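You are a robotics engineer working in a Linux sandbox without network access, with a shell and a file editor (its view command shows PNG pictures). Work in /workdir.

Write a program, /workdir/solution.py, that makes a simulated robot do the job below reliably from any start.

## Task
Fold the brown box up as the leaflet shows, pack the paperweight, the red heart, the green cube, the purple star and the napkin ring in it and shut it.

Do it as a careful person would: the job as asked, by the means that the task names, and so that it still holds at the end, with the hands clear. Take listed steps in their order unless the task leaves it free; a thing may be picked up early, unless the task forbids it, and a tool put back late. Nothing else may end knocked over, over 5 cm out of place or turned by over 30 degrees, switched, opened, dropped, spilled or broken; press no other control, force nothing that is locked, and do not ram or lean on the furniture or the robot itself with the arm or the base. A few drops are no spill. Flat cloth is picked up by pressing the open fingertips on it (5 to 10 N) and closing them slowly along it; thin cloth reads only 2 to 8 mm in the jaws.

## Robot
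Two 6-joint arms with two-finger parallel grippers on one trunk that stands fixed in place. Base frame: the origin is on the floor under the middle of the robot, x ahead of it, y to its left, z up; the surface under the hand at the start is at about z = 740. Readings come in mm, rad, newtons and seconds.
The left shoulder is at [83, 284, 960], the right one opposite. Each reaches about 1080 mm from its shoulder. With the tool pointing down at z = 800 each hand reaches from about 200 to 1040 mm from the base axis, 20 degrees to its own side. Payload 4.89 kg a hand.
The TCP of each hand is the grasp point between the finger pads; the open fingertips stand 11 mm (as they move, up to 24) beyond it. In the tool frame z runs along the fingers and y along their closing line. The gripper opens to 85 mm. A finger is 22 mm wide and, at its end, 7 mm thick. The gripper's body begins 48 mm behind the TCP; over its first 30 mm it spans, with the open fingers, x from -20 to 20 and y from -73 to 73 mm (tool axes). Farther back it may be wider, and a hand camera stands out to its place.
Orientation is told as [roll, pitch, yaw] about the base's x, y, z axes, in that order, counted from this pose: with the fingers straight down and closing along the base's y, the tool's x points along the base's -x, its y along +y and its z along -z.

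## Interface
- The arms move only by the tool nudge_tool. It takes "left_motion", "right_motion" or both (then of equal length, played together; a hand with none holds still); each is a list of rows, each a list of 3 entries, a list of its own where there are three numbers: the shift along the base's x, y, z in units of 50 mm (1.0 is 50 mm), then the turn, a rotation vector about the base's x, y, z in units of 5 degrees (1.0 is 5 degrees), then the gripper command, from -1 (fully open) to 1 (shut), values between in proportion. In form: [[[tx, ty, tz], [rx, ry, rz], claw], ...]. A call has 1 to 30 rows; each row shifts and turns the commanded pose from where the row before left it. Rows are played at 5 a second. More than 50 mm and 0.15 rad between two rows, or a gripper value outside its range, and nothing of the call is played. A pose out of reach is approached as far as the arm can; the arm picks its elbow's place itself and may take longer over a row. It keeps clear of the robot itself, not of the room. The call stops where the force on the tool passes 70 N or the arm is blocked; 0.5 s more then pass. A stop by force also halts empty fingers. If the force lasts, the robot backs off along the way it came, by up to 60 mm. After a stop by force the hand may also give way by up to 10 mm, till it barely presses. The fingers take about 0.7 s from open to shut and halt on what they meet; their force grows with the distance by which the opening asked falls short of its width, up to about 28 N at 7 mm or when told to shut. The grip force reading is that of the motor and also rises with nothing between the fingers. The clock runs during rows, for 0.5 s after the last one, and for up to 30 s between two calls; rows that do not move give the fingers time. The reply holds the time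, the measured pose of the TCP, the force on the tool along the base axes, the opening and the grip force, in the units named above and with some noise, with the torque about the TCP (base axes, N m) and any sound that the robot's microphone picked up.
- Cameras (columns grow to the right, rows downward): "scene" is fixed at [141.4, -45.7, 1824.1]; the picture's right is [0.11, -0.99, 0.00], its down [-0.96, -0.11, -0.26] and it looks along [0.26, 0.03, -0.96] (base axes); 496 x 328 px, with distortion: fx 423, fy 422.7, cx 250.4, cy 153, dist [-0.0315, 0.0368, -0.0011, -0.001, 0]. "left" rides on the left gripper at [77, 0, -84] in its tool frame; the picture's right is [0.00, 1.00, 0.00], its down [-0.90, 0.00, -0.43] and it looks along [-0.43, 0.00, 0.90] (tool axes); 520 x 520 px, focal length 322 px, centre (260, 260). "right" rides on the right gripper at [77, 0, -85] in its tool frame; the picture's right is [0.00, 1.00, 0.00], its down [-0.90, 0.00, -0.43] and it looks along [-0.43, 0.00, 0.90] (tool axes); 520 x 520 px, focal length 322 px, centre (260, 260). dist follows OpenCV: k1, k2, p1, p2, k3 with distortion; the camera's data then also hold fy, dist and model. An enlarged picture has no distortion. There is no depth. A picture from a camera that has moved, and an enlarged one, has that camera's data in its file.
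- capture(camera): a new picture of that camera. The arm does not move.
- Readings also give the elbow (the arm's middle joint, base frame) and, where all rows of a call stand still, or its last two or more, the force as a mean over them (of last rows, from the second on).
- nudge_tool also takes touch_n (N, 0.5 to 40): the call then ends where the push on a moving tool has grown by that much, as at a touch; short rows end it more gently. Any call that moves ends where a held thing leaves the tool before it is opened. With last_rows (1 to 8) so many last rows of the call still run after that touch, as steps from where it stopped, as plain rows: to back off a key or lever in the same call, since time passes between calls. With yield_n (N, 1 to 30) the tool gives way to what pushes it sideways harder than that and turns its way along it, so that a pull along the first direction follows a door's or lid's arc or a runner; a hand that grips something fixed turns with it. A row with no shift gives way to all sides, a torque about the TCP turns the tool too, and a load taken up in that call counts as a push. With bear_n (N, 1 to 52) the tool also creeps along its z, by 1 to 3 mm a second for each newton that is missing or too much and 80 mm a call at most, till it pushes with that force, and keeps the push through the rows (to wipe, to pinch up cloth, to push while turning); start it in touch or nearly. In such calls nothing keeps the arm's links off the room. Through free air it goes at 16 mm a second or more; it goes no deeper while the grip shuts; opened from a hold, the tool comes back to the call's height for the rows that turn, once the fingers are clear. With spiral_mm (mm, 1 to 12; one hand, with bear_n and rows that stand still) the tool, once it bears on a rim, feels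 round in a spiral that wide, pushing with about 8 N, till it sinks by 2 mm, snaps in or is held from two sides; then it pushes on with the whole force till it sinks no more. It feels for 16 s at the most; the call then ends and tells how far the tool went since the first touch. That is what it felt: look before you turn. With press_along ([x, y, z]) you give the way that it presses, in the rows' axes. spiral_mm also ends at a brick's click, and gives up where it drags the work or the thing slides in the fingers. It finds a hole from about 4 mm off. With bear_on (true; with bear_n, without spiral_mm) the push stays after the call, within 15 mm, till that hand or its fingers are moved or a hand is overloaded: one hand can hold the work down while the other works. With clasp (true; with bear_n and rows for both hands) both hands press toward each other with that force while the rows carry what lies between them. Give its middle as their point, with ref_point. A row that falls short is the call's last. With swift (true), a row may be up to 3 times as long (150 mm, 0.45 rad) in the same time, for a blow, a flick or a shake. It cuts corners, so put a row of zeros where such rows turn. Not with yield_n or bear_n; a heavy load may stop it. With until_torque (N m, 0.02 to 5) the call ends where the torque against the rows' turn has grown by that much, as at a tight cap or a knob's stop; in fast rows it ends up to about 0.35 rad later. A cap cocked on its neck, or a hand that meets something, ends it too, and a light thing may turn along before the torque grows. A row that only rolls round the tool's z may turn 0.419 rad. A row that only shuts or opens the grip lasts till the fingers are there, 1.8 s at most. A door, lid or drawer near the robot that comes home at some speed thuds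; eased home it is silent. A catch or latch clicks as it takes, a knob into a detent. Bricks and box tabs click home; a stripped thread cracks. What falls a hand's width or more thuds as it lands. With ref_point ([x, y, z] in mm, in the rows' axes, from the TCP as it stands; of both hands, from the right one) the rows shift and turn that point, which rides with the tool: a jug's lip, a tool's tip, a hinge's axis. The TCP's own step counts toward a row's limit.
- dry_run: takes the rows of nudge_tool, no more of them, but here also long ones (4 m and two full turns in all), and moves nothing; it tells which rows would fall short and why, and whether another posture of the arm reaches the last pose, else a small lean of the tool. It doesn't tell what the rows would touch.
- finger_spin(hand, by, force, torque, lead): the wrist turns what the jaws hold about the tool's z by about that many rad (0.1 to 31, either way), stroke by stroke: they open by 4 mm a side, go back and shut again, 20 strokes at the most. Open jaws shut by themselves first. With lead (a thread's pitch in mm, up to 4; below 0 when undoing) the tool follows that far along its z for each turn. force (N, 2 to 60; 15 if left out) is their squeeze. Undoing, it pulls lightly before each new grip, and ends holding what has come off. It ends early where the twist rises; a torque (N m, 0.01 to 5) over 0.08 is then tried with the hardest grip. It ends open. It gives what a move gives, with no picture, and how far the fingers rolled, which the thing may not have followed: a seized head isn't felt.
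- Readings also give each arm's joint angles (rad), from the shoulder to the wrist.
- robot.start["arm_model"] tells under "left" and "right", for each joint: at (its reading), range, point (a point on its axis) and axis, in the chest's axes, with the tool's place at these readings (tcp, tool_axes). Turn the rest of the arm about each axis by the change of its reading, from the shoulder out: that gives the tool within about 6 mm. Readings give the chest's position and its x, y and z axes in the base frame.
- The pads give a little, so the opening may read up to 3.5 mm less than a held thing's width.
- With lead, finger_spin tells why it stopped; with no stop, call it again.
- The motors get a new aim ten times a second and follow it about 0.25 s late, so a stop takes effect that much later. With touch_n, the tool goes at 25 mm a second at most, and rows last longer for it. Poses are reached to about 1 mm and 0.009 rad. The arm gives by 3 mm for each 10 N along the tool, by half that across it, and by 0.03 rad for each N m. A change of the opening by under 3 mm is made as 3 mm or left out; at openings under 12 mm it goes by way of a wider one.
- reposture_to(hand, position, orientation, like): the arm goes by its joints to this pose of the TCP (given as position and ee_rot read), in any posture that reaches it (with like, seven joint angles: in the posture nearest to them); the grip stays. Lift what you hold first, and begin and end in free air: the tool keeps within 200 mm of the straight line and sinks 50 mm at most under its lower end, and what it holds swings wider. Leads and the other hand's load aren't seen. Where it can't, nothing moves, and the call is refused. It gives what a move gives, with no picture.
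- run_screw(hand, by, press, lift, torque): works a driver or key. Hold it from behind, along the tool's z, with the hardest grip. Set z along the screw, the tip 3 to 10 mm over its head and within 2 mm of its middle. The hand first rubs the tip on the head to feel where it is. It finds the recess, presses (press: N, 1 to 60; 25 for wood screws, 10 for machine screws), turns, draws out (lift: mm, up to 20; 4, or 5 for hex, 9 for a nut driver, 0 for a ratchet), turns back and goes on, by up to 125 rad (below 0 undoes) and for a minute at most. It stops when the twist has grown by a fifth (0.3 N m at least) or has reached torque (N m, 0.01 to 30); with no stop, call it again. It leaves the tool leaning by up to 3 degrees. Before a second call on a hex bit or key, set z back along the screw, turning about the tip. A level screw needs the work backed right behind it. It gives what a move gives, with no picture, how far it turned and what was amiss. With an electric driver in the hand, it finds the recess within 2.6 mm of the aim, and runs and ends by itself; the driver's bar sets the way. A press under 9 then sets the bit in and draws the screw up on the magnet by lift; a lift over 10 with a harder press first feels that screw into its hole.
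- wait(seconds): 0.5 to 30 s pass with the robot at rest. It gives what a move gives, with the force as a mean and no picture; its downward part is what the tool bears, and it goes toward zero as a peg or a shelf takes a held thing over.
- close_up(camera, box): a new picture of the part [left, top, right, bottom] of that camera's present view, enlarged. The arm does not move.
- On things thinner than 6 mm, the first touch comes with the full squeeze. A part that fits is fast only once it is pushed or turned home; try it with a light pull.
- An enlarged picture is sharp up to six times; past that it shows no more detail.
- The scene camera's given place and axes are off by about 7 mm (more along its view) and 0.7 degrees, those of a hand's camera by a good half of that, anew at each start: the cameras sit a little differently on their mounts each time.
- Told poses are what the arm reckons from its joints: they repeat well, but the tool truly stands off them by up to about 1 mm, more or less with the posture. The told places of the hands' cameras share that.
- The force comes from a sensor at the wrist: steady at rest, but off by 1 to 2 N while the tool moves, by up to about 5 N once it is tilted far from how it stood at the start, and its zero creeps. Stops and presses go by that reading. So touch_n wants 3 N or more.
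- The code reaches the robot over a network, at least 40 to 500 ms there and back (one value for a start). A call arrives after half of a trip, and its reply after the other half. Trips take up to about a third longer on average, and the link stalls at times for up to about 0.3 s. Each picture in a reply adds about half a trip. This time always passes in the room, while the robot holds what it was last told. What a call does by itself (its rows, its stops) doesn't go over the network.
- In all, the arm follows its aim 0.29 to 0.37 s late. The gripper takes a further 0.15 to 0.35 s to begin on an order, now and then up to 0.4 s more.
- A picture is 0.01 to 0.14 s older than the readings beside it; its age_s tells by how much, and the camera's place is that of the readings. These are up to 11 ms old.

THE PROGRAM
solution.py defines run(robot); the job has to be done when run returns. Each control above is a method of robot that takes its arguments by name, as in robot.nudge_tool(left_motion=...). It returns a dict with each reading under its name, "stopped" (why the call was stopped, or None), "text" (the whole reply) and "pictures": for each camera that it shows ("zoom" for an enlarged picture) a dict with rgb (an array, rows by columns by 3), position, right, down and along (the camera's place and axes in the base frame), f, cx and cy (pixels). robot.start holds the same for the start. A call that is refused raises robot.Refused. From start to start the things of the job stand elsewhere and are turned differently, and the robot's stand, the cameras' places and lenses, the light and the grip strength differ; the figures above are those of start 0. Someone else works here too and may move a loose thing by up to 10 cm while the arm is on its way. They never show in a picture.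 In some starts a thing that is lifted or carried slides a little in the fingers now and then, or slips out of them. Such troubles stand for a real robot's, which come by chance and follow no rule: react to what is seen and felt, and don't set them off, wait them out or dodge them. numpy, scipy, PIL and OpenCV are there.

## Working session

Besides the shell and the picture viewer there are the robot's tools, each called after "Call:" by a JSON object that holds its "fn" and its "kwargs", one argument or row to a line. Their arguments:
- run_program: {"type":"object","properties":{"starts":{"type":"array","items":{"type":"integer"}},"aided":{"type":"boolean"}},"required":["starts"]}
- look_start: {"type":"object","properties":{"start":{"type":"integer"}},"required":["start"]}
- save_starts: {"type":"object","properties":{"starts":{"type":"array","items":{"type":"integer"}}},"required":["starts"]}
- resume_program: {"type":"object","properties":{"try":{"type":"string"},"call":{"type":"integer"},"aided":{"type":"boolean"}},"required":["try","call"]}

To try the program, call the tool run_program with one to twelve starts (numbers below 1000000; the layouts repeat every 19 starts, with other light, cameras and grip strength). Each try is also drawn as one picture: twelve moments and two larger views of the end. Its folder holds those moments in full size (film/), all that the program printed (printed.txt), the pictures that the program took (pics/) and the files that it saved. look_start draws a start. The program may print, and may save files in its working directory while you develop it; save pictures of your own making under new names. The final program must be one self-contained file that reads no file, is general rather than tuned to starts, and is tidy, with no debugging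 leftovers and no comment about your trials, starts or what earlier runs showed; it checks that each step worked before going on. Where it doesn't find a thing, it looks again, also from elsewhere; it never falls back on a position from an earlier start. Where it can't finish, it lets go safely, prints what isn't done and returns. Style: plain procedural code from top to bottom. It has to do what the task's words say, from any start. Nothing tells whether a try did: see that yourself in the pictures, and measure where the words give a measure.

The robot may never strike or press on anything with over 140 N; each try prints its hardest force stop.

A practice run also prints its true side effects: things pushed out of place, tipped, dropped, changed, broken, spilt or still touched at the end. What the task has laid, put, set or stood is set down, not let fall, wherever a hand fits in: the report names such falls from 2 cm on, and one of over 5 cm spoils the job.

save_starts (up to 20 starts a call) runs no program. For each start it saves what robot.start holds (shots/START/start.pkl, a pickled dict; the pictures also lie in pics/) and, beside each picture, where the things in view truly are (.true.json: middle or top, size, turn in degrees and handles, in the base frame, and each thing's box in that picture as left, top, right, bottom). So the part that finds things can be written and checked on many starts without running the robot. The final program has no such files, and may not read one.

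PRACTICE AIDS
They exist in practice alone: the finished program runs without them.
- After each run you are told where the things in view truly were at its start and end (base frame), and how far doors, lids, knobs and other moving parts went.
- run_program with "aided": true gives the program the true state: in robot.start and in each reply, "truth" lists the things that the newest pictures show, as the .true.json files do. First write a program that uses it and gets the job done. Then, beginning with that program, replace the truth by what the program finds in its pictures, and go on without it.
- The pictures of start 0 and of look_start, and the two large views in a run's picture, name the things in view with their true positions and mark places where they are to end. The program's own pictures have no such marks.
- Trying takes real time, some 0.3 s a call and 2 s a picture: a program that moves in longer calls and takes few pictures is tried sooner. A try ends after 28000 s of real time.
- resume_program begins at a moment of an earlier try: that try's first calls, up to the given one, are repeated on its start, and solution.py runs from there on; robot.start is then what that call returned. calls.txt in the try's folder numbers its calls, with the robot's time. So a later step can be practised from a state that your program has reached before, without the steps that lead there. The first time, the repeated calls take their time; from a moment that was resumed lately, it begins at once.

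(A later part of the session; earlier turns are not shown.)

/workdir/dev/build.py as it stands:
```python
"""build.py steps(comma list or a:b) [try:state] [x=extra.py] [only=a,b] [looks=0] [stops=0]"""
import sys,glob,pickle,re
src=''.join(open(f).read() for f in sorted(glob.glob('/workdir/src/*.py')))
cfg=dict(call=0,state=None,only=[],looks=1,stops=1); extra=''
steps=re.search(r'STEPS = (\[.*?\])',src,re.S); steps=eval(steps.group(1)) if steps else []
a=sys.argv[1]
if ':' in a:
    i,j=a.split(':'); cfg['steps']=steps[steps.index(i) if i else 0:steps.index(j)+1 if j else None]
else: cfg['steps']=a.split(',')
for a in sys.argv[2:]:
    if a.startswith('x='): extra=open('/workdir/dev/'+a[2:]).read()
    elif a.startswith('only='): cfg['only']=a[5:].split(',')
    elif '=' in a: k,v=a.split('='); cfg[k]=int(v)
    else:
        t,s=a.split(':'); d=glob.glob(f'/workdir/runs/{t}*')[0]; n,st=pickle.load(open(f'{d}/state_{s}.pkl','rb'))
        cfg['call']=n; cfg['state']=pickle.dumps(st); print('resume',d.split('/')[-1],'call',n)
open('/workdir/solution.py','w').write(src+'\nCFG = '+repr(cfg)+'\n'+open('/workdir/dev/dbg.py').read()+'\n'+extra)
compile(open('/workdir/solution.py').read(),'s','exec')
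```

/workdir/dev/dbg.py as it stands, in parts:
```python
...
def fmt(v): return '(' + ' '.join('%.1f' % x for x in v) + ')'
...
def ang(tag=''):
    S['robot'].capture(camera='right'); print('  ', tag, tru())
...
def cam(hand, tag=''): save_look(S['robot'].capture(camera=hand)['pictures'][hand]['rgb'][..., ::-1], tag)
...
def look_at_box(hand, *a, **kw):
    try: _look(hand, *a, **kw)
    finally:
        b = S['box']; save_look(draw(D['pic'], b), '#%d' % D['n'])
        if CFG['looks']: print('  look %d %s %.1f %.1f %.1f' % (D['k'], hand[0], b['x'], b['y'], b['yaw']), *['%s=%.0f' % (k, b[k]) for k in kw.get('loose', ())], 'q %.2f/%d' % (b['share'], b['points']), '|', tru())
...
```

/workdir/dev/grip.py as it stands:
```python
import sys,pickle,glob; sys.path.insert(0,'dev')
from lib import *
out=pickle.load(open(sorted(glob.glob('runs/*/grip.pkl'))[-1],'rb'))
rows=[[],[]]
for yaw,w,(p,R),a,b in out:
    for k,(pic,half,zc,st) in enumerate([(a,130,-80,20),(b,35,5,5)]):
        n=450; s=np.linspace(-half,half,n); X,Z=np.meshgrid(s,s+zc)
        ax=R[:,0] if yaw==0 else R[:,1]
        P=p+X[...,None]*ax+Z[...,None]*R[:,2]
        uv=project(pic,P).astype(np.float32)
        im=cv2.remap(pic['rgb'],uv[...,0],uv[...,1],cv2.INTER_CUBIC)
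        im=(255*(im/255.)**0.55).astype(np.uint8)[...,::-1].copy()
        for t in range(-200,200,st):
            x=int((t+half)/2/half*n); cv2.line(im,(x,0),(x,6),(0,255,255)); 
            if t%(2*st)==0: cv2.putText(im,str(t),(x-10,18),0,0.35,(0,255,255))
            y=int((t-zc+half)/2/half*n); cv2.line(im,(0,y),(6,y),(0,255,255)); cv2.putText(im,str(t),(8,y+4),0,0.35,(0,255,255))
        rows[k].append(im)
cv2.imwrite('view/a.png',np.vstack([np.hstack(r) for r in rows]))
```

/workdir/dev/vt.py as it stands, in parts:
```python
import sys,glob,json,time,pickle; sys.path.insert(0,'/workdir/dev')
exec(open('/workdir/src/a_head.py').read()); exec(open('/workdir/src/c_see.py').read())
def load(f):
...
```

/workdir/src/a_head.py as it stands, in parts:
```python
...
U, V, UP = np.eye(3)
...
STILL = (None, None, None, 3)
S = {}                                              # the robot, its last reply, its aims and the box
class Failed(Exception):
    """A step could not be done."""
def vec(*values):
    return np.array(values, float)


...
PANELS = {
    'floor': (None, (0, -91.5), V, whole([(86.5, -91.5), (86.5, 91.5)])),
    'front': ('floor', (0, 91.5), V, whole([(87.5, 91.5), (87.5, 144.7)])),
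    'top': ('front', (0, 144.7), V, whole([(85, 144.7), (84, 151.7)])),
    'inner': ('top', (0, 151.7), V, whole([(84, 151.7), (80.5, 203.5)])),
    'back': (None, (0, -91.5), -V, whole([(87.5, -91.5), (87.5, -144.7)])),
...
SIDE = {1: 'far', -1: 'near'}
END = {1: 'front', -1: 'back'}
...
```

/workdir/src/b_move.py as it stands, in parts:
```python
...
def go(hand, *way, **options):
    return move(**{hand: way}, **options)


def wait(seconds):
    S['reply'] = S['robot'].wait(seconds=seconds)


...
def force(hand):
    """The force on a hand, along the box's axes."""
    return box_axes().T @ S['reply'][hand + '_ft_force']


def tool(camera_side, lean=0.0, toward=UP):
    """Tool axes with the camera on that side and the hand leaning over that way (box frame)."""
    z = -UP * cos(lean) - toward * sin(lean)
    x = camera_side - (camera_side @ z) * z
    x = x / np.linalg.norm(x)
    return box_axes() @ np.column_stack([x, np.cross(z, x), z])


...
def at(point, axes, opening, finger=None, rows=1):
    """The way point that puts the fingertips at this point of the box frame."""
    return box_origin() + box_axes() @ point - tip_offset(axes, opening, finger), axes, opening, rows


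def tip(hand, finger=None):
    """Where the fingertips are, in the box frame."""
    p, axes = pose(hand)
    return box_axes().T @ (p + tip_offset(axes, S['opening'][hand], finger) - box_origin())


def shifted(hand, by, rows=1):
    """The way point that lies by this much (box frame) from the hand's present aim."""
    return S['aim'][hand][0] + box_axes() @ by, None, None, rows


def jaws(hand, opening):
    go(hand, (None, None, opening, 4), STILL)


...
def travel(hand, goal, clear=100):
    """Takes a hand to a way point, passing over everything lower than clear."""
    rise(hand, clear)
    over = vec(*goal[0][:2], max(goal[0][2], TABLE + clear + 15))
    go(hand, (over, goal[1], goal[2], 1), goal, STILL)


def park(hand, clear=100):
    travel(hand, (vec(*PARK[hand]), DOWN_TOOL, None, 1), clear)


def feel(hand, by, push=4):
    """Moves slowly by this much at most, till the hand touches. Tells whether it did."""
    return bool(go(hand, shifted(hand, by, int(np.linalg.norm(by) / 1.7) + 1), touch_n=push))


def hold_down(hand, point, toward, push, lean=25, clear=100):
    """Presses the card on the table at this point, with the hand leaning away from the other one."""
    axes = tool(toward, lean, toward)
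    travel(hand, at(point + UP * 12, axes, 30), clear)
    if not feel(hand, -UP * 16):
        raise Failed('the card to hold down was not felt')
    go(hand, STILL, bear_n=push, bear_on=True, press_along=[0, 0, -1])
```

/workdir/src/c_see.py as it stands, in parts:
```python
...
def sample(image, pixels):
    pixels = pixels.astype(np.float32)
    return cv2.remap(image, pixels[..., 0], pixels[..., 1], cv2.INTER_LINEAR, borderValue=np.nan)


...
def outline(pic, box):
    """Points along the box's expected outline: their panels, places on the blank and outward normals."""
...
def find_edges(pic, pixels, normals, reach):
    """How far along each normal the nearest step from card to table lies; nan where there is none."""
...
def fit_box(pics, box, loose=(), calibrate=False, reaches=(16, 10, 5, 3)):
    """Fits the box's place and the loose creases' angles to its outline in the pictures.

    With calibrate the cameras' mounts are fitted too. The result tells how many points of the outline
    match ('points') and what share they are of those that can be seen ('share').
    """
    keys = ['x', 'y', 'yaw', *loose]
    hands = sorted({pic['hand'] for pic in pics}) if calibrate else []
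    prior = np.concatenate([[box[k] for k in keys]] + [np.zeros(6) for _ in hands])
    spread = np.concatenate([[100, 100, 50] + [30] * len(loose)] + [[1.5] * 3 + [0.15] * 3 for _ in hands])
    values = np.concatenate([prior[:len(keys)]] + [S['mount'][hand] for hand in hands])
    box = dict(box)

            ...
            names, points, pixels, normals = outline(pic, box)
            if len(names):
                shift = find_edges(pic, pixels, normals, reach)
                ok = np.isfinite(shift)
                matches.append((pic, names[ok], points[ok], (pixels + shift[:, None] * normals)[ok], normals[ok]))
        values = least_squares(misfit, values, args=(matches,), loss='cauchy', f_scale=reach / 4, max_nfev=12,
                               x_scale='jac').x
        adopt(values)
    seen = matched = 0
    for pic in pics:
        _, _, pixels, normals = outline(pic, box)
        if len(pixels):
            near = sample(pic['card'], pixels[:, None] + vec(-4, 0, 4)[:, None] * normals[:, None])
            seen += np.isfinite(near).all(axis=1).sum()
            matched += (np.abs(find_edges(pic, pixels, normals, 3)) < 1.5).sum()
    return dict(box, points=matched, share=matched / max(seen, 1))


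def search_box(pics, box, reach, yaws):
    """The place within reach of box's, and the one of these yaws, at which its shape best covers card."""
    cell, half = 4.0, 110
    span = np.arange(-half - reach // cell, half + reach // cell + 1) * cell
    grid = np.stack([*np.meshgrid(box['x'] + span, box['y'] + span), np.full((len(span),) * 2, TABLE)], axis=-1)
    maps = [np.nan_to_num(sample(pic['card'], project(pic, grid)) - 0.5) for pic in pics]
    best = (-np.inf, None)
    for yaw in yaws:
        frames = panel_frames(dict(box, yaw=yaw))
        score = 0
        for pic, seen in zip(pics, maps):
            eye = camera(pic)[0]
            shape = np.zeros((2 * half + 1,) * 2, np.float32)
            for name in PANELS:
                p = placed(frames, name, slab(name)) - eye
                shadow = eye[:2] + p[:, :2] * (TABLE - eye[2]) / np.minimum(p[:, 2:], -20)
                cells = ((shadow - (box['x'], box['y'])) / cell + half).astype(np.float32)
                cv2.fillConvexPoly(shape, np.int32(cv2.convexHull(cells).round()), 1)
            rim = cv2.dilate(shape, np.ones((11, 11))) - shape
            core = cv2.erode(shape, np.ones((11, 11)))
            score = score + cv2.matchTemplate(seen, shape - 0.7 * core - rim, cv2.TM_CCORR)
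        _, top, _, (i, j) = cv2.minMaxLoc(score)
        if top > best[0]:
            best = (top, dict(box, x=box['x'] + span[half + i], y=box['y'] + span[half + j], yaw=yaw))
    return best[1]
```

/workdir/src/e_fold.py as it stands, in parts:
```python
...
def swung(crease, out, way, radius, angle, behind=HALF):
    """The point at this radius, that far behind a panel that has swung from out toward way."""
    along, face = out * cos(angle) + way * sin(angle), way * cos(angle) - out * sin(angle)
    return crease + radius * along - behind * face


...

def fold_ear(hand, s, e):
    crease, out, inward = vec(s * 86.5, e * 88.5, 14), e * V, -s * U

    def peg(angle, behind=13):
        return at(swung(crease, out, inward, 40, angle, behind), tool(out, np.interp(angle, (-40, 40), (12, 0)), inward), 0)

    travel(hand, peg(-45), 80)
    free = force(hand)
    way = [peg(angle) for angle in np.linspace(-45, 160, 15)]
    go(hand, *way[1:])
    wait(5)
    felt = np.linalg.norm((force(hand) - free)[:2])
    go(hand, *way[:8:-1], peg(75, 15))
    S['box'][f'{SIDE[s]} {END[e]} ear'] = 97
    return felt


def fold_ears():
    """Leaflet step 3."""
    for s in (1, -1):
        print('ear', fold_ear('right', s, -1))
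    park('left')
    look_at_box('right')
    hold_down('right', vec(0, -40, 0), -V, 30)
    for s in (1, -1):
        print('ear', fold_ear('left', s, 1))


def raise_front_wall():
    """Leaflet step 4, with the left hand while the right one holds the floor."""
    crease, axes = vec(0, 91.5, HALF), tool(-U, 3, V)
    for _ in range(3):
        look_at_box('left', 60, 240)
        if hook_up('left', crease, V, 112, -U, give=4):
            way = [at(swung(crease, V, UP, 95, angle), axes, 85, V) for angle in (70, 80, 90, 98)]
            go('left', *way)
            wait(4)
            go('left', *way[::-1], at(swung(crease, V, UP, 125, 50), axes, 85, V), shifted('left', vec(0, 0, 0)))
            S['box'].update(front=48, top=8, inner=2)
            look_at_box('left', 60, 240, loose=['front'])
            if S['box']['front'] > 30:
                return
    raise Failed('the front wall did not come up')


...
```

Call:
{"fn": "run_program", "kwargs": {
  "starts": [17],
  "aided": true
}}

```text
start 17: the program ran to its end; ended at 248 s after 97 calls; force stops 1, the hardest at 70 N; side effects: box is still touched; box left side is still touched; picture: runs/033_start17/film.png
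truly, at the start (base frame, mm): brown box middle [374.0, -252.0, 741.0], turned -159.0 degrees; paperweight middle [609.0, 160.0, 757.0], turned 75.0 degrees; brown box inside top [375.0, -253.0, 743.0], turned -159.0 degrees; red heart middle [547.0, 98.0, 757.0], turned 86.0 degrees; green cube middle [524.0, 183.0, 762.0], turned 97.0 degrees; purple star middle [459.0, 120.0, 757.0], turned 108.0 degrees; napkin ring middle [439.0, 206.0, 759.0], turned 119.0 degrees; box leaflet middle [706.0, -248.0, 873.0], turned -90.0 degrees; small carrying board middle [514.0, 146.0, 744.0], turned 75.0 degrees; brown box left back ear middle [521.0, -322.0, 741.0], turned to 0.0 degrees (shut 90.0, open 0.0); brown box left lid wing middle [553.0, -436.0, 741.0], turned to 0.0 degrees (shut 90.0, open 0.0); brown box left side middle [480.0, -212.0, 741.0], turned to 0.0 degrees (shut 90.0, open 0.0); teal t-shirt middle [657.0, 418.0, 786.0], its own corners (two of the hem, then the upper outer ends) [[662.0, 446.0, 786.0], [564.0, 408.0, 741.0], [640.0, 445.0, 741.0], [730.0, 299.0, 741.0]], the middle of its top edge [645.0, 390.0, 747.0], 12% lying open; brown box back wall middle [416.0, -363.0, 741.0], turned to -0.0 degrees (shut 90.0, open 0.0); brown box lid middle [455.0, -468.0, 741.0], turned to 0.0 degrees (shut 90.0, open 0.0); brown box left front ear middle [439.0, -102.0, 741.0], turned to -0.0 degrees (shut 90.0, open 0.0)
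truly, at the end (base frame, mm): brown box middle [399.0, -226.0, 741.0], turned -179.0 degrees; paperweight middle [609.0, 160.0, 757.0], turned 75.0 degrees; brown box inside top [399.0, -228.0, 743.0], turned -179.0 degrees; red heart middle [547.0, 98.0, 757.0], turned 86.0 degrees; green cube middle [524.0, 183.0, 762.0], turned 97.0 degrees; purple star middle [459.0, 120.0, 757.0], turned 108.0 degrees; napkin ring middle [439.0, 206.0, 759.0], turned 119.0 degrees; brown box left front ear middle [468.0, -108.0, 763.0], turned to 0.4 degrees (shut 90.0, open 0.0); brown box left side middle [469.0, -225.0, 763.0], turned to 126.8 degrees (shut 90.0, open 0.0); brown box back wall middle [400.0, -344.0, 742.0], turned to 0.2 degrees (shut 90.0, open 0.0); brown box left back ear middle [471.0, -343.0, 763.0], turned to -1.2 degrees (shut 90.0, open 0.0); brown box front wall middle [397.0, -108.0, 742.0], turned to 0.0 degrees (shut 90.0, open 0.0); brown box wall top middle [397.0, -78.0, 742.0], turned to 0.3 degrees (shut 90.0, open 0.0); brown box right side middle [309.0, -227.0, 768.0], turned to 83.1 degrees (shut 90.0, open 0.0); brown box inner wall middle [397.0, -48.0, 742.0], turned to 1.0 degrees (shut 90.0, open 0.0); brown box right back ear middle [306.0, -344.0, 767.0], turned to -7.4 degrees (shut 90.0, open 0.0)
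truly, parts that move: brown box left back ear turns from 90 (shut) to 0 (open) degrees: 0 at the start, -26.1 to 15.1 on the way, -1.2 at the end; brown box left lid wing turns from 90 (shut) to 0 (open) degrees: 0 at the start, 0 to 0.4 on the way, 0.3 at the end; brown box left side turns from 90 (shut) to 0 (open) degrees: 0 at the start, 0 to 145.7 on the way, 126.8 at the end; brown box back wall turns from 90 (shut) to 0 (open) degrees: -0 at the start, -7.4 to 0.3 on the way, 0.2 at the end; brown box lid turns from 90 (shut) to 0 (open) degrees: 0 at the start, -0.3 to 0.1 on the way, -0.3 at the end; brown box left front ear turns from 90 (shut) to 0 (open) degrees: -0 at the start, -26.2 to 0.4 on the way, 0.4 at the end; brown box lid flap turns from 90 (shut) to 0 (open) degrees: 0 at the start, 0 to 0 on the way, 0 at the end; brown box right lid wing turns from 90 (shut) to 0 (open) degrees: 0 at the start, 0 to 0.3 on the way, 0.3 at the end
== survey #0 t=0
== fold_sides #17 t=38
  look 1 r 373.9 -252.7 20.8 q 0.95/208 | true 374 -252 21 t0 
  look 2 r 373.9 -253.2 20.8 q 0.94/183 | true 374 -252 21 t0 
  hook True calls 10 (107.9 -35.2 39.3) (6.8 -0.7 3.8)
  look 3 r 372.3 -254.6 19.9 far side=85 q 0.95/170 | true 373 -254 20 t0 LBE=-10 LFE=-11 LS=85
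  look 4 r 372.2 -253.9 19.9 far side=85 q 0.94/208 | true 373 -253 20 t0 LBE=-10 LFE=-11 LS=85
  look 5 r 444.7 -260.0 1.0 q 0.95/221 | true 445 -259 1 t0 LBE=-10 LFE=-11 LS=85
  look 6 r 444.8 -259.9 0.9 q 0.97/200 | true 446 -260 1 t0 LBE=-10 LFE=-11 LS=85
  hook True calls 10 (-104.4 -34.7 38.6) (-6.5 -0.8 3.4)
  look 7 r 450.3 -260.2 2.4 near side=84 q 0.85/166 | true 451 -260 2 t0 LFE=-10 LS=85 RBE=-7 RFE=-7 RS=84
== fold_ears #75 t=184
ear 7.571657678474376
ear 1.4560219778561034
  look 8 r 422.9 -214.4 -9.5 q 0.82/148 | true 424 -214 -10 t0 LBE=2 LS=85 RBE=-7 RS=83
Traceback (most recent call last):
  File "solution.py", line 689, in run
    globals()[name]()
    ~~~~~~~~~~~~~~~^^
  File "solution.py", line 561, in fold_ears
    print('ear', fold_ear('left', s, 1))
                 ~~~~~~~~^^^^^^^^^^^^^^
  File "solution.py", line 545, in fold_ear
    go(hand, *way[1:])
    ~~^^^^^^^^^^^^^^^^
  File "solution.py", line 139, in go
    return move(**{hand: way}, **options)
  File "solution.py", line 130, in move
    raise Failed('a hand was stopped: ' + stop)
<run_path>.Failed: a hand was stopped: stopped in row 13 (right hand): the force on the tool passed its limit at 70 N (the readings are from after the stop); the commanded pose is now the measured one

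#95 {'left': ('(48.9 92.9 16.5)', '(0.5 0.1 0.1)'), 'right': ('(-0.1 -42.3 7.6)', '(-0.8 2.3 6.1)')}
```

```bash
cd /workdir && sed -n 74,97p runs/033_start17/calls.txt | cut -c1-220; ls runs/033_start17/film
```

```text
74 183.6 s nudge_tool
75 183.8 s capture
76 188.5 s nudge_tool
77 192.2 s nudge_tool
78 197.9 s wait
79 201.0 s nudge_tool
80 202.6 s nudge_tool
81 205.4 s nudge_tool
82 209.1 s nudge_tool
83 214.9 s wait
84 217.1 s nudge_tool
85 218.7 s nudge_tool
86 221.1 s nudge_tool
87 225.3 s nudge_tool
88 226.9 s nudge_tool
89 231.0 s nudge_tool
90 231.2 s capture
91 235.9 s nudge_tool
92 237.8 s nudge_tool
93 239.3 s nudge_tool
94 244.1 s nudge_tool
95 247.3 s nudge_tool
96 247.5 s capture
97 248.0 s close_up
00_0s.png
01_22s.png
02_38s.png
03_59s.png
04_77s.png
05_97s.png
06_113s.png
07_138s.png
08_163s.png
09_201s.png
10_227s.png
11_248s.png
```

View /workdir/runs/033_start17/film.png

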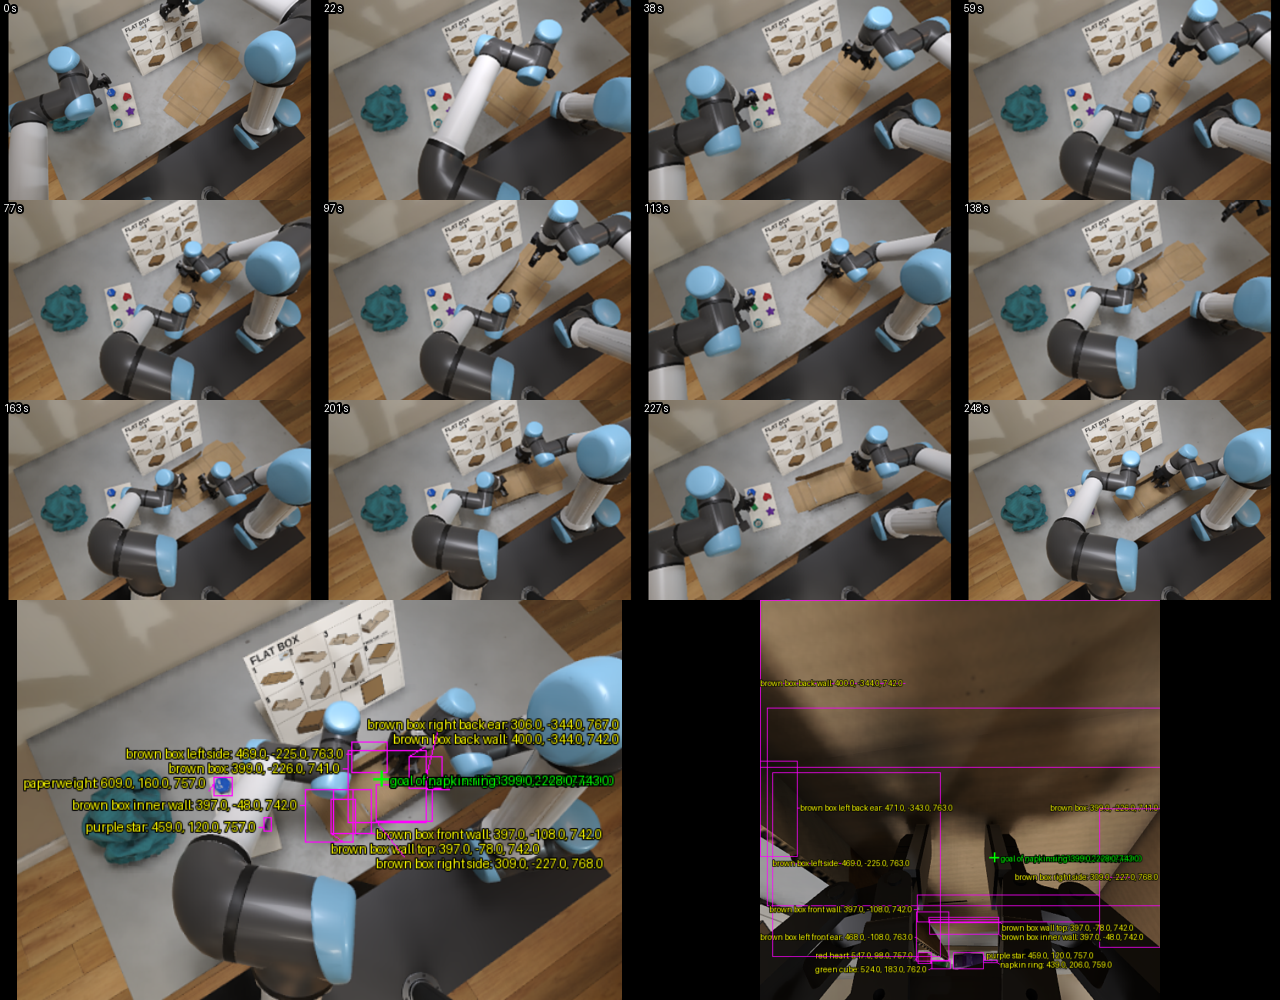

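```bash
cd /workdir && python3 dev/grip.py && cat > dev/x1.py <<'E'
def probe():
    for s, L in ((1, 0), (-1, 12)):
        hand, e = 'right', -1
        crease, out, inward = vec(s * 86.5, e * 88.5, 14), e * V, -s * U
        def peg(angle, behind=13):
            return at(swung(crease, out, inward, 40, angle, behind), tool(out, np.interp(angle, (-40, 40), (L, 0)), inward), 0)
        travel(hand, peg(-45), 80)
        for a in (-30, -15, 0, 15, 30, 45):
            go(hand, peg(a), STILL); ang('%d %s %s' % (a, fmt(force(hand)), fmt(force('left'))))
            if np.linalg.norm(force(hand)) > 20: break
        go(hand, peg(-45))
E
python3 dev/build.py probe x=x1.py 033:fold_ears only=side,back
```

```text
resume 033_start17 call 75
```

Call:
{"fn": "resume_program", "kwargs": {
  "try": "033_start17",
  "call": 75,
  "aided": true
}}

```text
start 17: the program ran to its end; ended at 220 s after 29 calls; force stops 0; side effects: box is still touched; picture: runs/034_start17/film.png
truly, at the start (base frame, mm): brown box middle [374.0, -252.0, 741.0], turned -159.0 degrees; paperweight middle [609.0, 160.0, 757.0], turned 75.0 degrees; brown box inside top [375.0, -253.0, 743.0], turned -159.0 degrees; red heart middle [547.0, 98.0, 757.0], turned 86.0 degrees; green cube middle [524.0, 183.0, 762.0], turned 97.0 degrees; purple star middle [459.0, 120.0, 757.0], turned 108.0 degrees; napkin ring middle [439.0, 206.0, 759.0], turned 119.0 degrees; box leaflet middle [706.0, -248.0, 873.0], turned -90.0 degrees; small carrying board middle [514.0, 146.0, 744.0], turned 75.0 degrees; brown box left back ear middle [521.0, -322.0, 741.0], turned to 0.0 degrees (shut 90.0, open 0.0); brown box left lid wing middle [553.0, -436.0, 741.0], turned to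 0.0 degrees (shut 90.0, open 0.0); brown box left side middle [480.0, -212.0, 741.0], turned to 0.0 degrees (shut 90.0, open 0.0); teal t-shirt middle [657.0, 418.0, 786.0], its own corners (two of the hem, then the upper outer ends) [[662.0, 446.0, 786.0], [564.0, 408.0, 741.0], [640.0, 445.0, 741.0], [730.0, 299.0, 741.0]], the middle of its top edge [645.0, 390.0, 747.0], 12% lying open; brown box back wall middle [416.0, -363.0, 741.0], turned to -0.0 degrees (shut 90.0, open 0.0); brown box lid middle [455.0, -468.0, 741.0], turned to 0.0 degrees (shut 90.0, open 0.0); brown box left front ear middle [439.0, -102.0, 741.0], turned to -0.0 degrees (shut 90.0, open 0.0)
truly, at the end (base frame, mm): brown box middle [456.0, -258.0, 741.0], turned -176.0 degrees; paperweight middle [609.0, 160.0, 757.0], turned 75.0 degrees; brown box inside top [456.0, -259.0, 743.0], turned -176.0 degrees; red heart middle [547.0, 98.0, 757.0], turned 86.0 degrees; green cube middle [524.0, 183.0, 762.0], turned 97.0 degrees; purple star middle [459.0, 120.0, 757.0], turned 108.0 degrees; napkin ring middle [439.0, 206.0, 759.0], turned 119.0 degrees; brown box right back ear middle [377.0, -381.0, 768.0], turned to 4.4 degrees (shut 90.0, open 0.0); brown box front wall middle [447.0, -140.0, 742.0], turned to 0.9 degrees (shut 90.0, open 0.0); brown box wall top middle [445.0, -110.0, 742.0], turned to -0.0 degrees (shut 90.0, open 0.0); brown box right front ear middle [354.0, -147.0, 767.0], turned to -7.4 degrees (shut 90.0, open 0.0); brown box right side middle [367.0, -264.0, 768.0], turned to 83.8 degrees (shut 90.0, open 0.0); brown box left front ear middle [541.0, -134.0, 767.0], turned to -10.5 degrees (shut 90.0, open 0.0); brown box left side middle [544.0, -251.0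, 768.0], turned to 84.8 degrees (shut 90.0, open 0.0); brown box inner wall middle [443.0, -80.0, 743.0], turned to -0.0 degrees (shut 90.0, open 0.0); brown box back wall middle [464.0, -376.0, 742.0], turned to 0.0 degrees (shut 90.0, open 0.0)
truly, parts that move: brown box left back ear turns from 90 (shut) to 0 (open) degrees: 0 at the start, -26.1 to 46.4 on the way, 21.2 at the end; brown box left lid wing turns from 90 (shut) to 0 (open) degrees: 0 at the start, 0 to 0 on the way, 0 at the end; brown box left side turns from 90 (shut) to 0 (open) degrees: 0 at the start, 0 to 145.7 on the way, 84.8 at the end; brown box back wall turns from 90 (shut) to 0 (open) degrees: -0 at the start, -7.4 to 0.1 on the way, 0 at the end; brown box lid turns from 90 (shut) to 0 (open) degrees: 0 at the start, 0 to 0.1 on the way, 0 at the end; brown box left front ear turns from 90 (shut) to 0 (open) degrees: -0 at the start, -26.2 to -0 on the way, -10.5 at the end; brown box lid flap turns from 90 (shut) to 0 (open) degrees: 0 at the start, 0 to 0 on the way, 0 at the end; brown box right lid wing turns from 90 (shut) to 0 (open) degrees: 0 at the start, 0 to 0.1 on the way, 0.1 at the end
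== probe #75 t=184
   -30 (1.1 -0.1 -0.3) (-2.0 2.9 39.5) true 451 -260 2 t0 LBE=-10 LS=85 RS=84
   -15 (1.3 -0.2 0.2) (-2.1 2.8 39.0) true 451 -260 2 t0 LBE=-4 LS=85 RS=84
   0 (1.2 -0.6 0.2) (-2.2 2.7 39.3) true 451 -260 2 t0 LBE=4 LS=90 RS=84
   15 (1.8 0.0 0.3) (-2.0 2.8 39.2) true 451 -260 2 t0 LBE=17 LS=93 RS=84
   30 (1.2 -1.3 0.7) (-1.8 2.9 39.3) true 451 -260 2 t0 LBE=33 LS=92 RS=84
   45 (1.5 -1.0 0.3) (-2.1 2.6 39.1) true 451 -260 2 t0 LBE=46 LS=92 RS=84
   -30 (-1.0 3.2 5.3) (-1.8 2.3 38.9) true 451 -260 2 t0 LS=85 RBE=-2 RS=83
   -15 (-1.0 2.3 5.9) (-1.9 2.0 38.9) true 451 -260 2 t0 LS=85 RS=87
   0 (-0.9 0.1 2.7) (-2.2 2.4 39.1) true 451 -260 2 t0 LS=85 RBE=5 RS=94
   15 (-1.2 0.2 0.1) (-2.1 2.0 38.9) true 451 -260 2 t0 LS=85 RBE=15 RS=96
   30 (-8.8 -3.2 3.5) (-1.2 2.2 39.7) true 452 -260 2 t1 BW=-5 LS=85 RBE=17 RS=112
   45 (-11.0 -12.2 3.0) (2.4 6.1 38.8) true 456 -258 4 t2 BW=-7 LS=85 RBE=18 RS=116
== end #104 t=220
```

View /workdir/view/a.png

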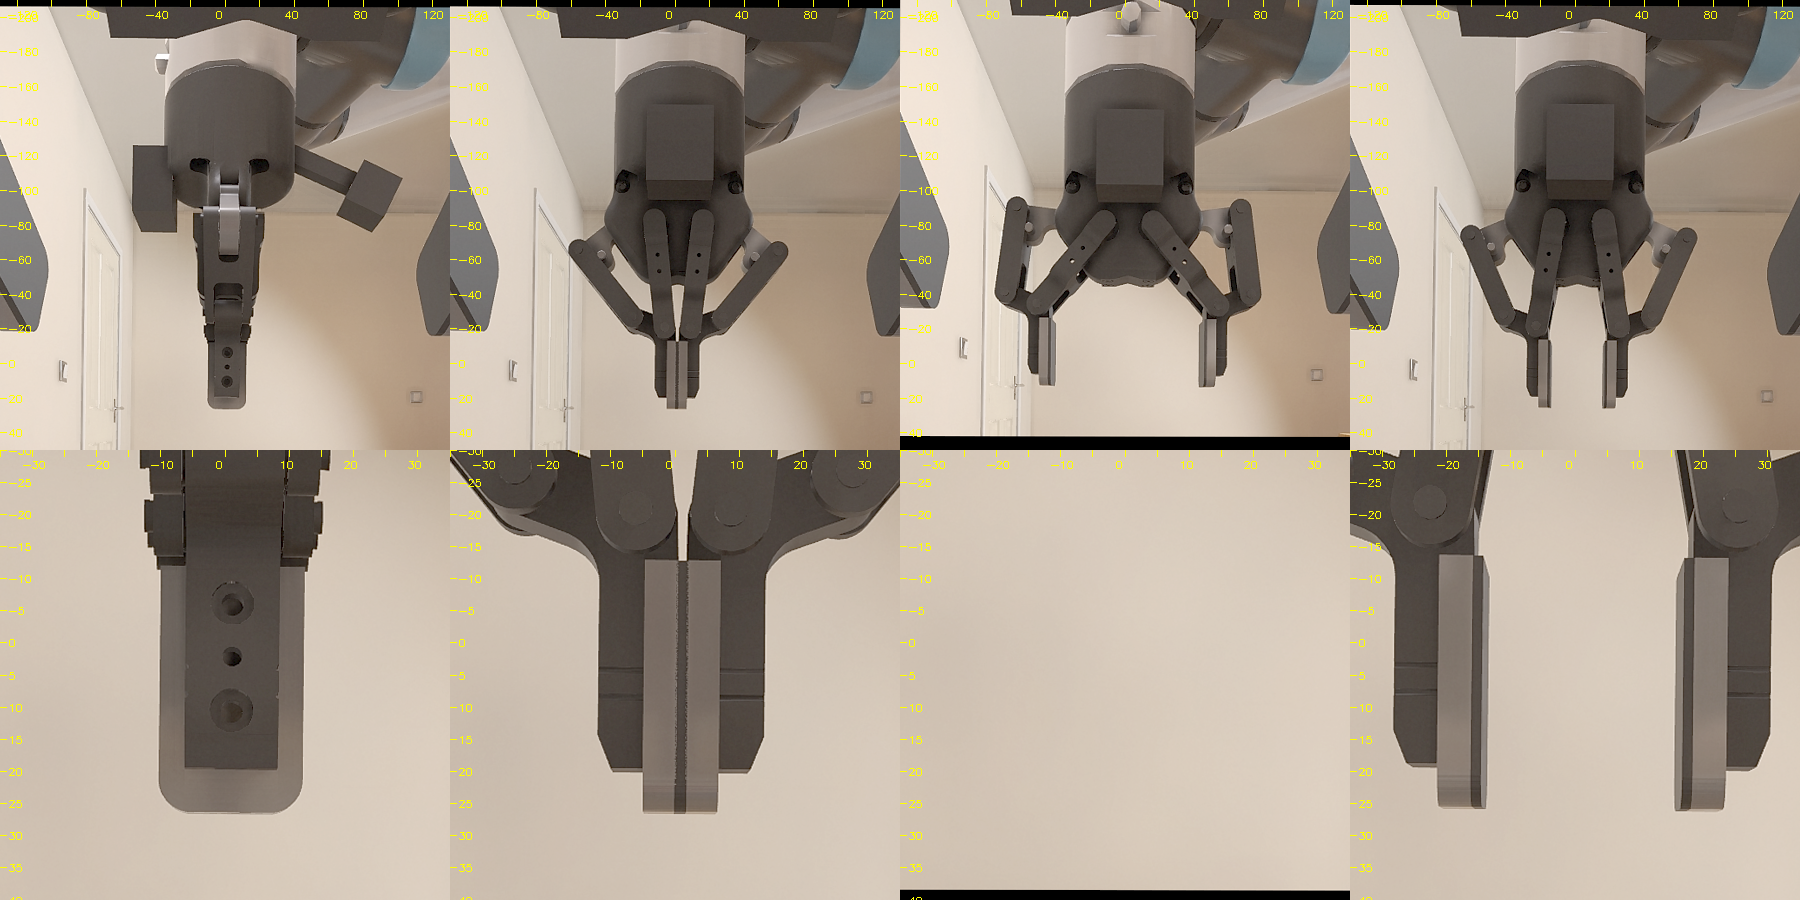

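```bash
cd /workdir
python3 - <<'E'
s=open('src/e_fold.py').read()
a=s.index('def fold_ear(hand'); b=s.index('def raise_front_wall')
s=s[:a]+'''def fold_ear(hand, s, e):
    """Swings an ear in with the shut fingers. They push low, or the side would tip and jam the ear."""
    name, out, inward = f'{SIDE[s]} {END[e]} ear', e * V, -s * U

    def peg(angle, behind=12):
        crease = vec(s * 86.5, e * 88.5, np.interp(angle, (0, 90), (11, 16)))
        return at(swung(crease, out, inward, 40, angle, behind), tool(-U, np.interp(angle, (0, 90), (45, 0)), out), 0)

    for _ in range(3):
        travel(hand, peg(-38), 80)
        way = [peg(angle) for angle in np.linspace(-38, 160, 15)]
        if go(hand, *way[1:], touch_n=12):
            go(hand, shifted(hand, -inward * 6 + out * 6, 2))
            continue
        wait(5)
        pushed = force(hand)
        go(hand, *way[:8:-1], peg(75, 16), STILL)
        print('  ear', fmt(pushed - force(hand))); ang()
        if np.linalg.norm((pushed - force(hand))[:2]) > 1.2:
            S['box'][name] = 97
            return
    raise Failed(f'the {name} did not fold')


def fold_ears():
    """Leaflet step 3."""
    for s in (1, -1):
        fold_ear('right', s, -1)
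    park('left')
    look_at_box('right')
    hold_down('right', vec(0, -40, 0), -V, 35)
    for s in (1, -1):
        fold_ear('left', s, 1)


'''+s[b:]
open('src/e_fold.py','w').write(s)
E
python3 dev/build.py fold_ears: 033:fold_ears stops=0
```

```text
resume 033_start17 call 75
```

Call:
{"fn": "resume_program", "kwargs": {
  "try": "033_start17",
  "call": 75,
  "aided": true
}}

```text
start 17: the program ran to its end; ended at 245 s after 19 calls; force stops 0; side effects: box is still touched; picture: runs/035_start17/film.png
truly, at the start (base frame, mm): brown box middle [374.0, -252.0, 741.0], turned -159.0 degrees; paperweight middle [609.0, 160.0, 757.0], turned 75.0 degrees; brown box inside top [375.0, -253.0, 743.0], turned -159.0 degrees; red heart middle [547.0, 98.0, 757.0], turned 86.0 degrees; green cube middle [524.0, 183.0, 762.0], turned 97.0 degrees; purple star middle [459.0, 120.0, 757.0], turned 108.0 degrees; napkin ring middle [439.0, 206.0, 759.0], turned 119.0 degrees; box leaflet middle [706.0, -248.0, 873.0], turned -90.0 degrees; small carrying board middle [514.0, 146.0, 744.0], turned 75.0 degrees; brown box left back ear middle [521.0, -322.0, 741.0], turned to 0.0 degrees (shut 90.0, open 0.0); brown box left lid wing middle [553.0, -436.0, 741.0], turned to 0.0 degrees (shut 90.0, open 0.0); brown box left side middle [480.0, -212.0, 741.0], turned to 0.0 degrees (shut 90.0, open 0.0); teal t-shirt middle [657.0, 418.0, 786.0], its own corners (two of the hem, then the upper outer ends) [[662.0, 446.0, 786.0], [564.0, 408.0, 741.0], [640.0, 445.0, 741.0], [730.0, 299.0, 741.0]], the middle of its top edge [645.0, 390.0, 747.0], 12% lying open; brown box back wall middle [416.0, -363.0, 741.0], turned to -0.0 degrees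 (shut 90.0, open 0.0); brown box lid middle [455.0, -468.0, 741.0], turned to 0.0 degrees (shut 90.0, open 0.0); brown box left front ear middle [439.0, -102.0, 741.0], turned to -0.0 degrees (shut 90.0, open 0.0)
truly, at the end (base frame, mm): brown box middle [451.0, -260.0, 741.0], turned -178.0 degrees; paperweight middle [609.0, 160.0, 757.0], turned 75.0 degrees; brown box inside top [451.0, -262.0, 743.0], turned -178.0 degrees; green cube middle [524.0, 183.0, 762.0], turned 97.0 degrees; brown box left back ear middle [517.0, -343.0, 773.0], turned to 94.7 degrees (shut 90.0, open 0.0); brown box front wall middle [447.0, -142.0, 742.0], turned to 0.1 degrees (shut 90.0, open 0.0); brown box back wall middle [456.0, -378.0, 741.0], turned to 0.0 degrees (shut 90.0, open 0.0); brown box wall top middle [446.0, -112.0, 742.0], turned to -0.0 degrees (shut 90.0, open 0.0); brown box right front ear middle [354.0, -146.0, 767.0], turned to -7.4 degrees (shut 90.0, open 0.0); brown box right side middle [362.0, -263.0, 768.0], turned to 83.7 degrees (shut 90.0, open 0.0); brown box left side middle [543.0, -257.0, 768.0], turned to 79.0 degrees (shut 90.0, open 0.0); brown box inner wall middle [445.0, -83.0, 742.0], turned to -0.0 degrees (shut 90.0, open 0.0); brown box lid middle [460.0, -491.0, 741.0], turned to -0.0 degrees (shut 90.0, open 0.0); brown box left lid wing middle [563.0, -491.0, 742.0], turned to 0.0 degrees (shut 90.0, open 0.0); brown box right back ear middle [363.0, -381.0, 767.0], turned to -7.4 degrees (shut 90.0, open 0.0); brown box right lid wing middle [357.0, -498.0, 742.0], turned to 0.0 degrees (shut 90.0, open 0.0)
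truly, parts that move: brown box left back ear turns from 90 (shut) to 0 (open) degrees: 0 at the start, -10.5 to 158.3 on the way, 94.7 at the end; brown box left lid wing turns from 90 (shut) to 0 (open) degrees: 0 at the start, 0 to 0 on the way, 0 at the end; brown box left side turns from 90 (shut) to 0 (open) degrees: 0 at the start, 0 to 84.6 on the way, 79 at the end; brown box back wall turns from 90 (shut) to 0 (open) degrees: -0 at the start, -0 to 0.1 on the way, 0 at the end; brown box lid turns from 90 (shut) to 0 (open) degrees: 0 at the start, -0.1 to 0 on the way, -0 at the end; brown box left front ear turns from 90 (shut) to 0 (open) degrees: -0 at the start, -10.5 to -0 on the way, -10.5 at the end; brown box front wall turns from 90 (shut) to 0 (open) degrees: 0.1 at the start, 0.1 to 0.1 on the way, 0.1 at the end; brown box wall top turns from 90 (shut) to 0 (open) degrees: -0 at the start, -0 to -0 on the way, -0 at the end
== fold_ears #75 t=184
  ear (-1.0 -0.5 0.6)
    true 451 -260 2 t0 LBE=93 LS=80 RBE=-7 RFE=-7 RS=84
  ear (-0.5 -0.8 0.5)
    true 451 -260 2 t0 LBE=95 LS=79 RBE=-7 RFE=-7 RS=84
  ear (-0.6 -0.9 0.2)
    true 451 -260 2 t0 LBE=95 LS=79 RBE=-7 RFE=-7 RS=84
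Traceback (most recent call last):
  File "solution.py", line 696, in run
    globals()[name]()
    ~~~~~~~~~~~~~~~^^
  File "solution.py", line 563, in fold_ears
    fold_ear('right', s, -1)
    ~~~~~~~~^^^^^^^^^^^^^^^^
  File "solution.py", line 557, in fold_ear
    raise Failed(f'the {name} did not fold')
<run_path>.Failed: the far back ear did not fold

#92 {'left': ('(-0.7 53.5 6.8)', '(-2.0 1.6 39.0)'), 'right': ('(52.8 -114.2 15.6)', '(0.6 -0.0 -0.6)')}
```

```bash
cd /workdir && python3 - <<'E'
s=open('src/c_see.py').read()
a=s.index('    seen = matched = 0'); b=s.index('def search_box')
s=s[:a]+'''    seen, matched = [], []
    for pic in pics:
        names, _, pixels, normals = outline(pic, box)
        if len(names):
            near = sample(pic['card'], pixels[:, None] + vec(-4, 0, 4)[:, None] * normals[:, None])
            seen += list(names[np.isfinite(near).all(axis=1)])
            matched += list(names[np.abs(find_edges(pic, pixels, normals, 3)) < 1.5])
    shares = {name: matched.count(name) / max(seen.count(name), 1) for name in PANELS}
    return dict(box, points=len(matched), share=len(matched) / max(len(seen), 1), shares=shares)


'''+s[b:]
s=s.replace("""match ('points') and what share they are of those that can be seen ('share').""","""match ('points') and what share they are of those in sight, in all ('share') and by panel ('shares').""")
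open('src/c_see.py','w').write(s)
s=open('src/e_fold.py').read()
a=s.index('    for _ in range(3):\n        travel(hand, peg(-38)'); b=s.index('def raise_front_wall')
s=s[:a]+'''    travel(hand, peg(-38), 80)
    way = [peg(angle) for angle in np.linspace(-38, 160, 15)]
    if go(hand, *way[1:], touch_n=12):
        go(hand, shifted(hand, (out - inward) * 6, 2))
        return False
    wait(5)
    go(hand, *way[:8:-1], peg(75, 16))
    S['box'][name] = 95
    return True


def fold_ears():
    """Leaflet step 3. Ears that are in no longer hide the edges of the wall behind them."""
    for hand, e, v in (('right', -1, -70), ('left', 1, 60)):
        if hand == 'left':
            park('left')
            look_at_box('right')
            hold_down('right', vec(0, -40, 0), -V, 35)
        for _ in range(3):
            swung_in = [fold_ear(hand, s, e) for s in (1, -1)]
            look_at_box(hand, v, loose=['far side', 'near side'])
            print('   ears', swung_in, S['box']['shares'][END[e]])
            if all(swung_in) and S['box']['shares'][END[e]] > 0.65:
                break
        else:
            raise Failed(f'the {END[e]} ears did not fold in')


'''+s[b:]
open('src/e_fold.py','w').write(s)
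E
python3 dev/build.py fold_ears: 033:fold_ears stops=0
```

```text
resume 033_start17 call 75
```

Call:
{"fn": "resume_program", "kwargs": {
  "try": "033_start17",
  "call": 75,
  "aided": true
}}

```text
start 17: the program ran to its end; ended at 401 s after 87 calls; force stops 0; side effects: none; picture: runs/036_start17/film.png
truly, at the start (base frame, mm): brown box middle [374.0, -252.0, 741.0], turned -159.0 degrees; paperweight middle [609.0, 160.0, 757.0], turned 75.0 degrees; brown box inside top [375.0, -253.0, 743.0], turned -159.0 degrees; red heart middle [547.0, 98.0, 757.0], turned 86.0 degrees; green cube middle [524.0, 183.0, 762.0], turned 97.0 degrees; purple star middle [459.0, 120.0, 757.0], turned 108.0 degrees; napkin ring middle [439.0, 206.0, 759.0], turned 119.0 degrees; box leaflet middle [706.0, -248.0, 873.0], turned -90.0 degrees; small carrying board middle [514.0, 146.0, 744.0], turned 75.0 degrees; brown box left back ear middle [521.0, -322.0, 741.0], turned to 0.0 degrees (shut 90.0, open 0.0); brown box left lid wing middle [553.0, -436.0, 741.0], turned to 0.0 degrees (shut 90.0, open 0.0); brown box left side middle [480.0, -212.0, 741.0], turned to 0.0 degrees (shut 90.0, open 0.0); teal t-shirt middle [657.0, 418.0, 786.0], its own corners (two of the hem, then the upper outer ends) [[662.0, 446.0, 786.0], [564.0, 408.0, 741.0], [640.0, 445.0, 741.0], [730.0, 299.0, 741.0]], the middle of its top edge [645.0, 390.0, 747.0], 12% lying open; brown box back wall middle [416.0, -363.0, 741.0], turned to -0.0 degrees (shut 90.0, open 0.0); brown box lid middle [455.0, -468.0, 741.0], turned to 0.0 degrees (shut 90.0, open 0.0); brown box left front ear middle [439.0, -102.0, 741.0], turned to -0.0 degrees (shut 90.0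, open 0.0)
truly, at the end (base frame, mm): brown box middle [450.0, -261.0, 741.0], turned -177.0 degrees; paperweight middle [609.0, 160.0, 757.0], turned 75.0 degrees; brown box inside top [450.0, -263.0, 743.0], turned -177.0 degrees; red heart middle [547.0, 98.0, 757.0], turned 86.0 degrees; green cube middle [524.0, 183.0, 762.0], turned 97.0 degrees; purple star middle [459.0, 120.0, 757.0], turned 108.0 degrees; brown box inner wall middle [445.0, -163.0, 798.0], turned to 72.3 degrees (shut 90.0, open 0.0); brown box wall top middle [444.0, -138.0, 787.0], turned to 39.3 degrees (shut 90.0, open 0.0); brown box right side middle [361.0, -266.0, 768.0], turned to 84.3 degrees (shut 90.0, open 0.0); brown box right front ear middle [385.0, -175.0, 771.0], turned to 87.7 degrees (shut 90.0, open 0.0); brown box right back ear middle [395.0, -351.0, 771.0], turned to 91.9 degrees (shut 90.0, open 0.0); brown box front wall middle [444.0, -153.0, 763.0], turned to 52.8 degrees (shut 90.0, open 0.0); brown box lid flap middle [468.0, -600.0, 742.0], turned to 0.2 degrees (shut 90.0, open 0.0); brown box left side middle [539.0, -256.0, 768.0], turned to 85.3 degrees (shut 90.0, open 0.0); brown box left back ear middle [514.0, -345.0, 770.0], turned to 92.3 degrees (shut 90.0, open 0.0); brown box right lid wing middle [360.0, -501.0, 742.0], turned to 0.0 degrees (shut 90.0, open 0.0)
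truly, parts that move: brown box left back ear turns from 90 (shut) to 0 (open) degrees: 0 at the start, -10.5 to 158.3 on the way, 92.3 at the end; brown box left lid wing turns from 90 (shut) to 0 (open) degrees: 0 at the start, 0 to 0 on the way, 0 at the end; brown box left side turns from 90 (shut) to 0 (open) degrees: 0 at the start, 0 to 88.3 on the way, 85.3 at the end; brown box back wall turns from 90 (shut) to 0 (open) degrees: -0 at the start, -0.8 to 0.4 on the way, 0 at the end; brown box lid turns from 90 (shut) to 0 (open) degrees: 0 at the start, -0.4 to 0 on the way, -0.1 at the end; brown box left front ear turns from 90 (shut) to 0 (open) degrees: -0 at the start, -10.5 to 159.6 on the way, 88 at the end; brown box front wall turns from 90 (shut) to 0 (open) degrees: 0.1 at the start, 0 to 93.1 on the way, 52.8 at the end; brown box wall top turns from 90 (shut) to 0 (open) degrees: -0 at the start, -0 to 71 on the way, 39.3 at the end
== fold_ears #75 t=184
  look 1 r 450.8 -260.5 2.3 far side=81 near side=79 q 0.89/177 | true 451 -260 2 t0 LBE=93 LFE=-10 LS=80 RBE=93 RFE=-7 RS=79
   ears [True, True] 1.0
  look 2 r 450.0 -260.1 2.4 q 0.88/196 | true 451 -259 2 t0 LBE=93 LFE=-10 LS=80 RBE=93 RFE=-7 RS=79
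  look 3 l 449.9 -260.6 2.5 far side=81 near side=81 q 0.85/138 | true 451 -260 2 t0 LBE=93 LFE=94 LS=80 RBE=92 RFE=94 RS=80
   ears [True, True] 1.0
== raise_front_wall #107 t=290
  look 4 l 449.9 -260.7 2.5 q 0.82/144 | true 451 -260 2 t0 LBE=93 LFE=94 LS=80 RBE=92 RFE=94 RS=80
  hook True calls 9 (0.3 140.7 80.5) (-1.1 2.9 1.3)
  look 5 l 450.5 -261.8 2.4 front=49 q 0.74/129 | true 451 -261 2 t0 FW=41 IW=6 LBE=93 LFE=94 LS=80 RBE=92 RFE=94 RS=79 WT=17
== roll_inner_wall #124 t=326
== lock_inner_wall #138 t=355
(59.4 87.7 61.1) (-1.5 1.8 7.9) 0
(59.5 87.7 60.9) (-2.4 1.6 12.4) 0
(59.5 87.7 60.7) (-3.7 1.1 18.6) 0
(59.8 87.5 59.7) (-4.8 0.0 23.3) 0
(60.8 86.8 58.8) (-7.5 1.1 33.5) 0
(60.9 87.1 58.7) (-6.7 -0.5 39.2) 0
  look 6 l 450.5 -261.8 2.4 q 0.74/129 | true 450 -261 3 t0 FW=53 IW=72 LBE=92 LFE=88 LS=85 RBE=92 RFE=88 RS=84 WT=39
Traceback (most recent call last):
  File "solution.py", line 698, in run
    globals()[name]()
    ~~~~~~~~~~~~~~~^^
  File "solution.py", line 619, in lock_inner_wall
    look_at_box('left', 20, 240)
    ~~~~~~~~~~~^^^^^^^^^^^^^^^^^
  File "solution.py", line 682, in look_at_box
    try: _look(hand, *a, **kw)
         ~~~~~^^^^^^^^^^^^^^^^
  File "solution.py", line 439, in look_at_box
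    raise Failed('the box was not recognised')
<run_path>.Failed: the box was not recognised

#160 {'left': ('(-29.4 19.2 360.3)', '(0.1 -0.1 0.3)'), 'right': ('(-45.1 -337.0 336.1)', '(0.4 0.1 -0.5)')}
```

```bash
cd /workdir && cat > dev/x1.py <<'E'
def probe():
    upright = tool(-U)
    ang('start')
    go('left', at(vec(-40, 88, 25), upright, 16, rows=4), at(vec(-40, 88, 14), upright, 16, rows=3), STILL); ang('w16')
    jaws('left', 10.5); ang('w %.1f %s' % (S['reply']['left_width'], fmt(force('left'))))
    travel('right', at(vec(60, 87, 70), tool(-V, 35, U), 0), 100)
    feel('right', -UP * 16)
    for _ in range(8):
        go('right', shifted('right', -UP * 2.5, 2), STILL)
        ang(fmt(tip('right')) + fmt(force('right')) + fmt(force('left')))
        if force('right')[2] > 24: break
    cam('left')
    for w in (0, 15):
        jaws('left', w); ang('w %.1f %s' % (S['reply']['left_width'], fmt(force('left'))))
    cam('left')
E
python3 dev/build.py probe x=x1.py 036:lock_inner_wall only=side,wall stops=0
```

```text
resume 036_start17 call 138
```

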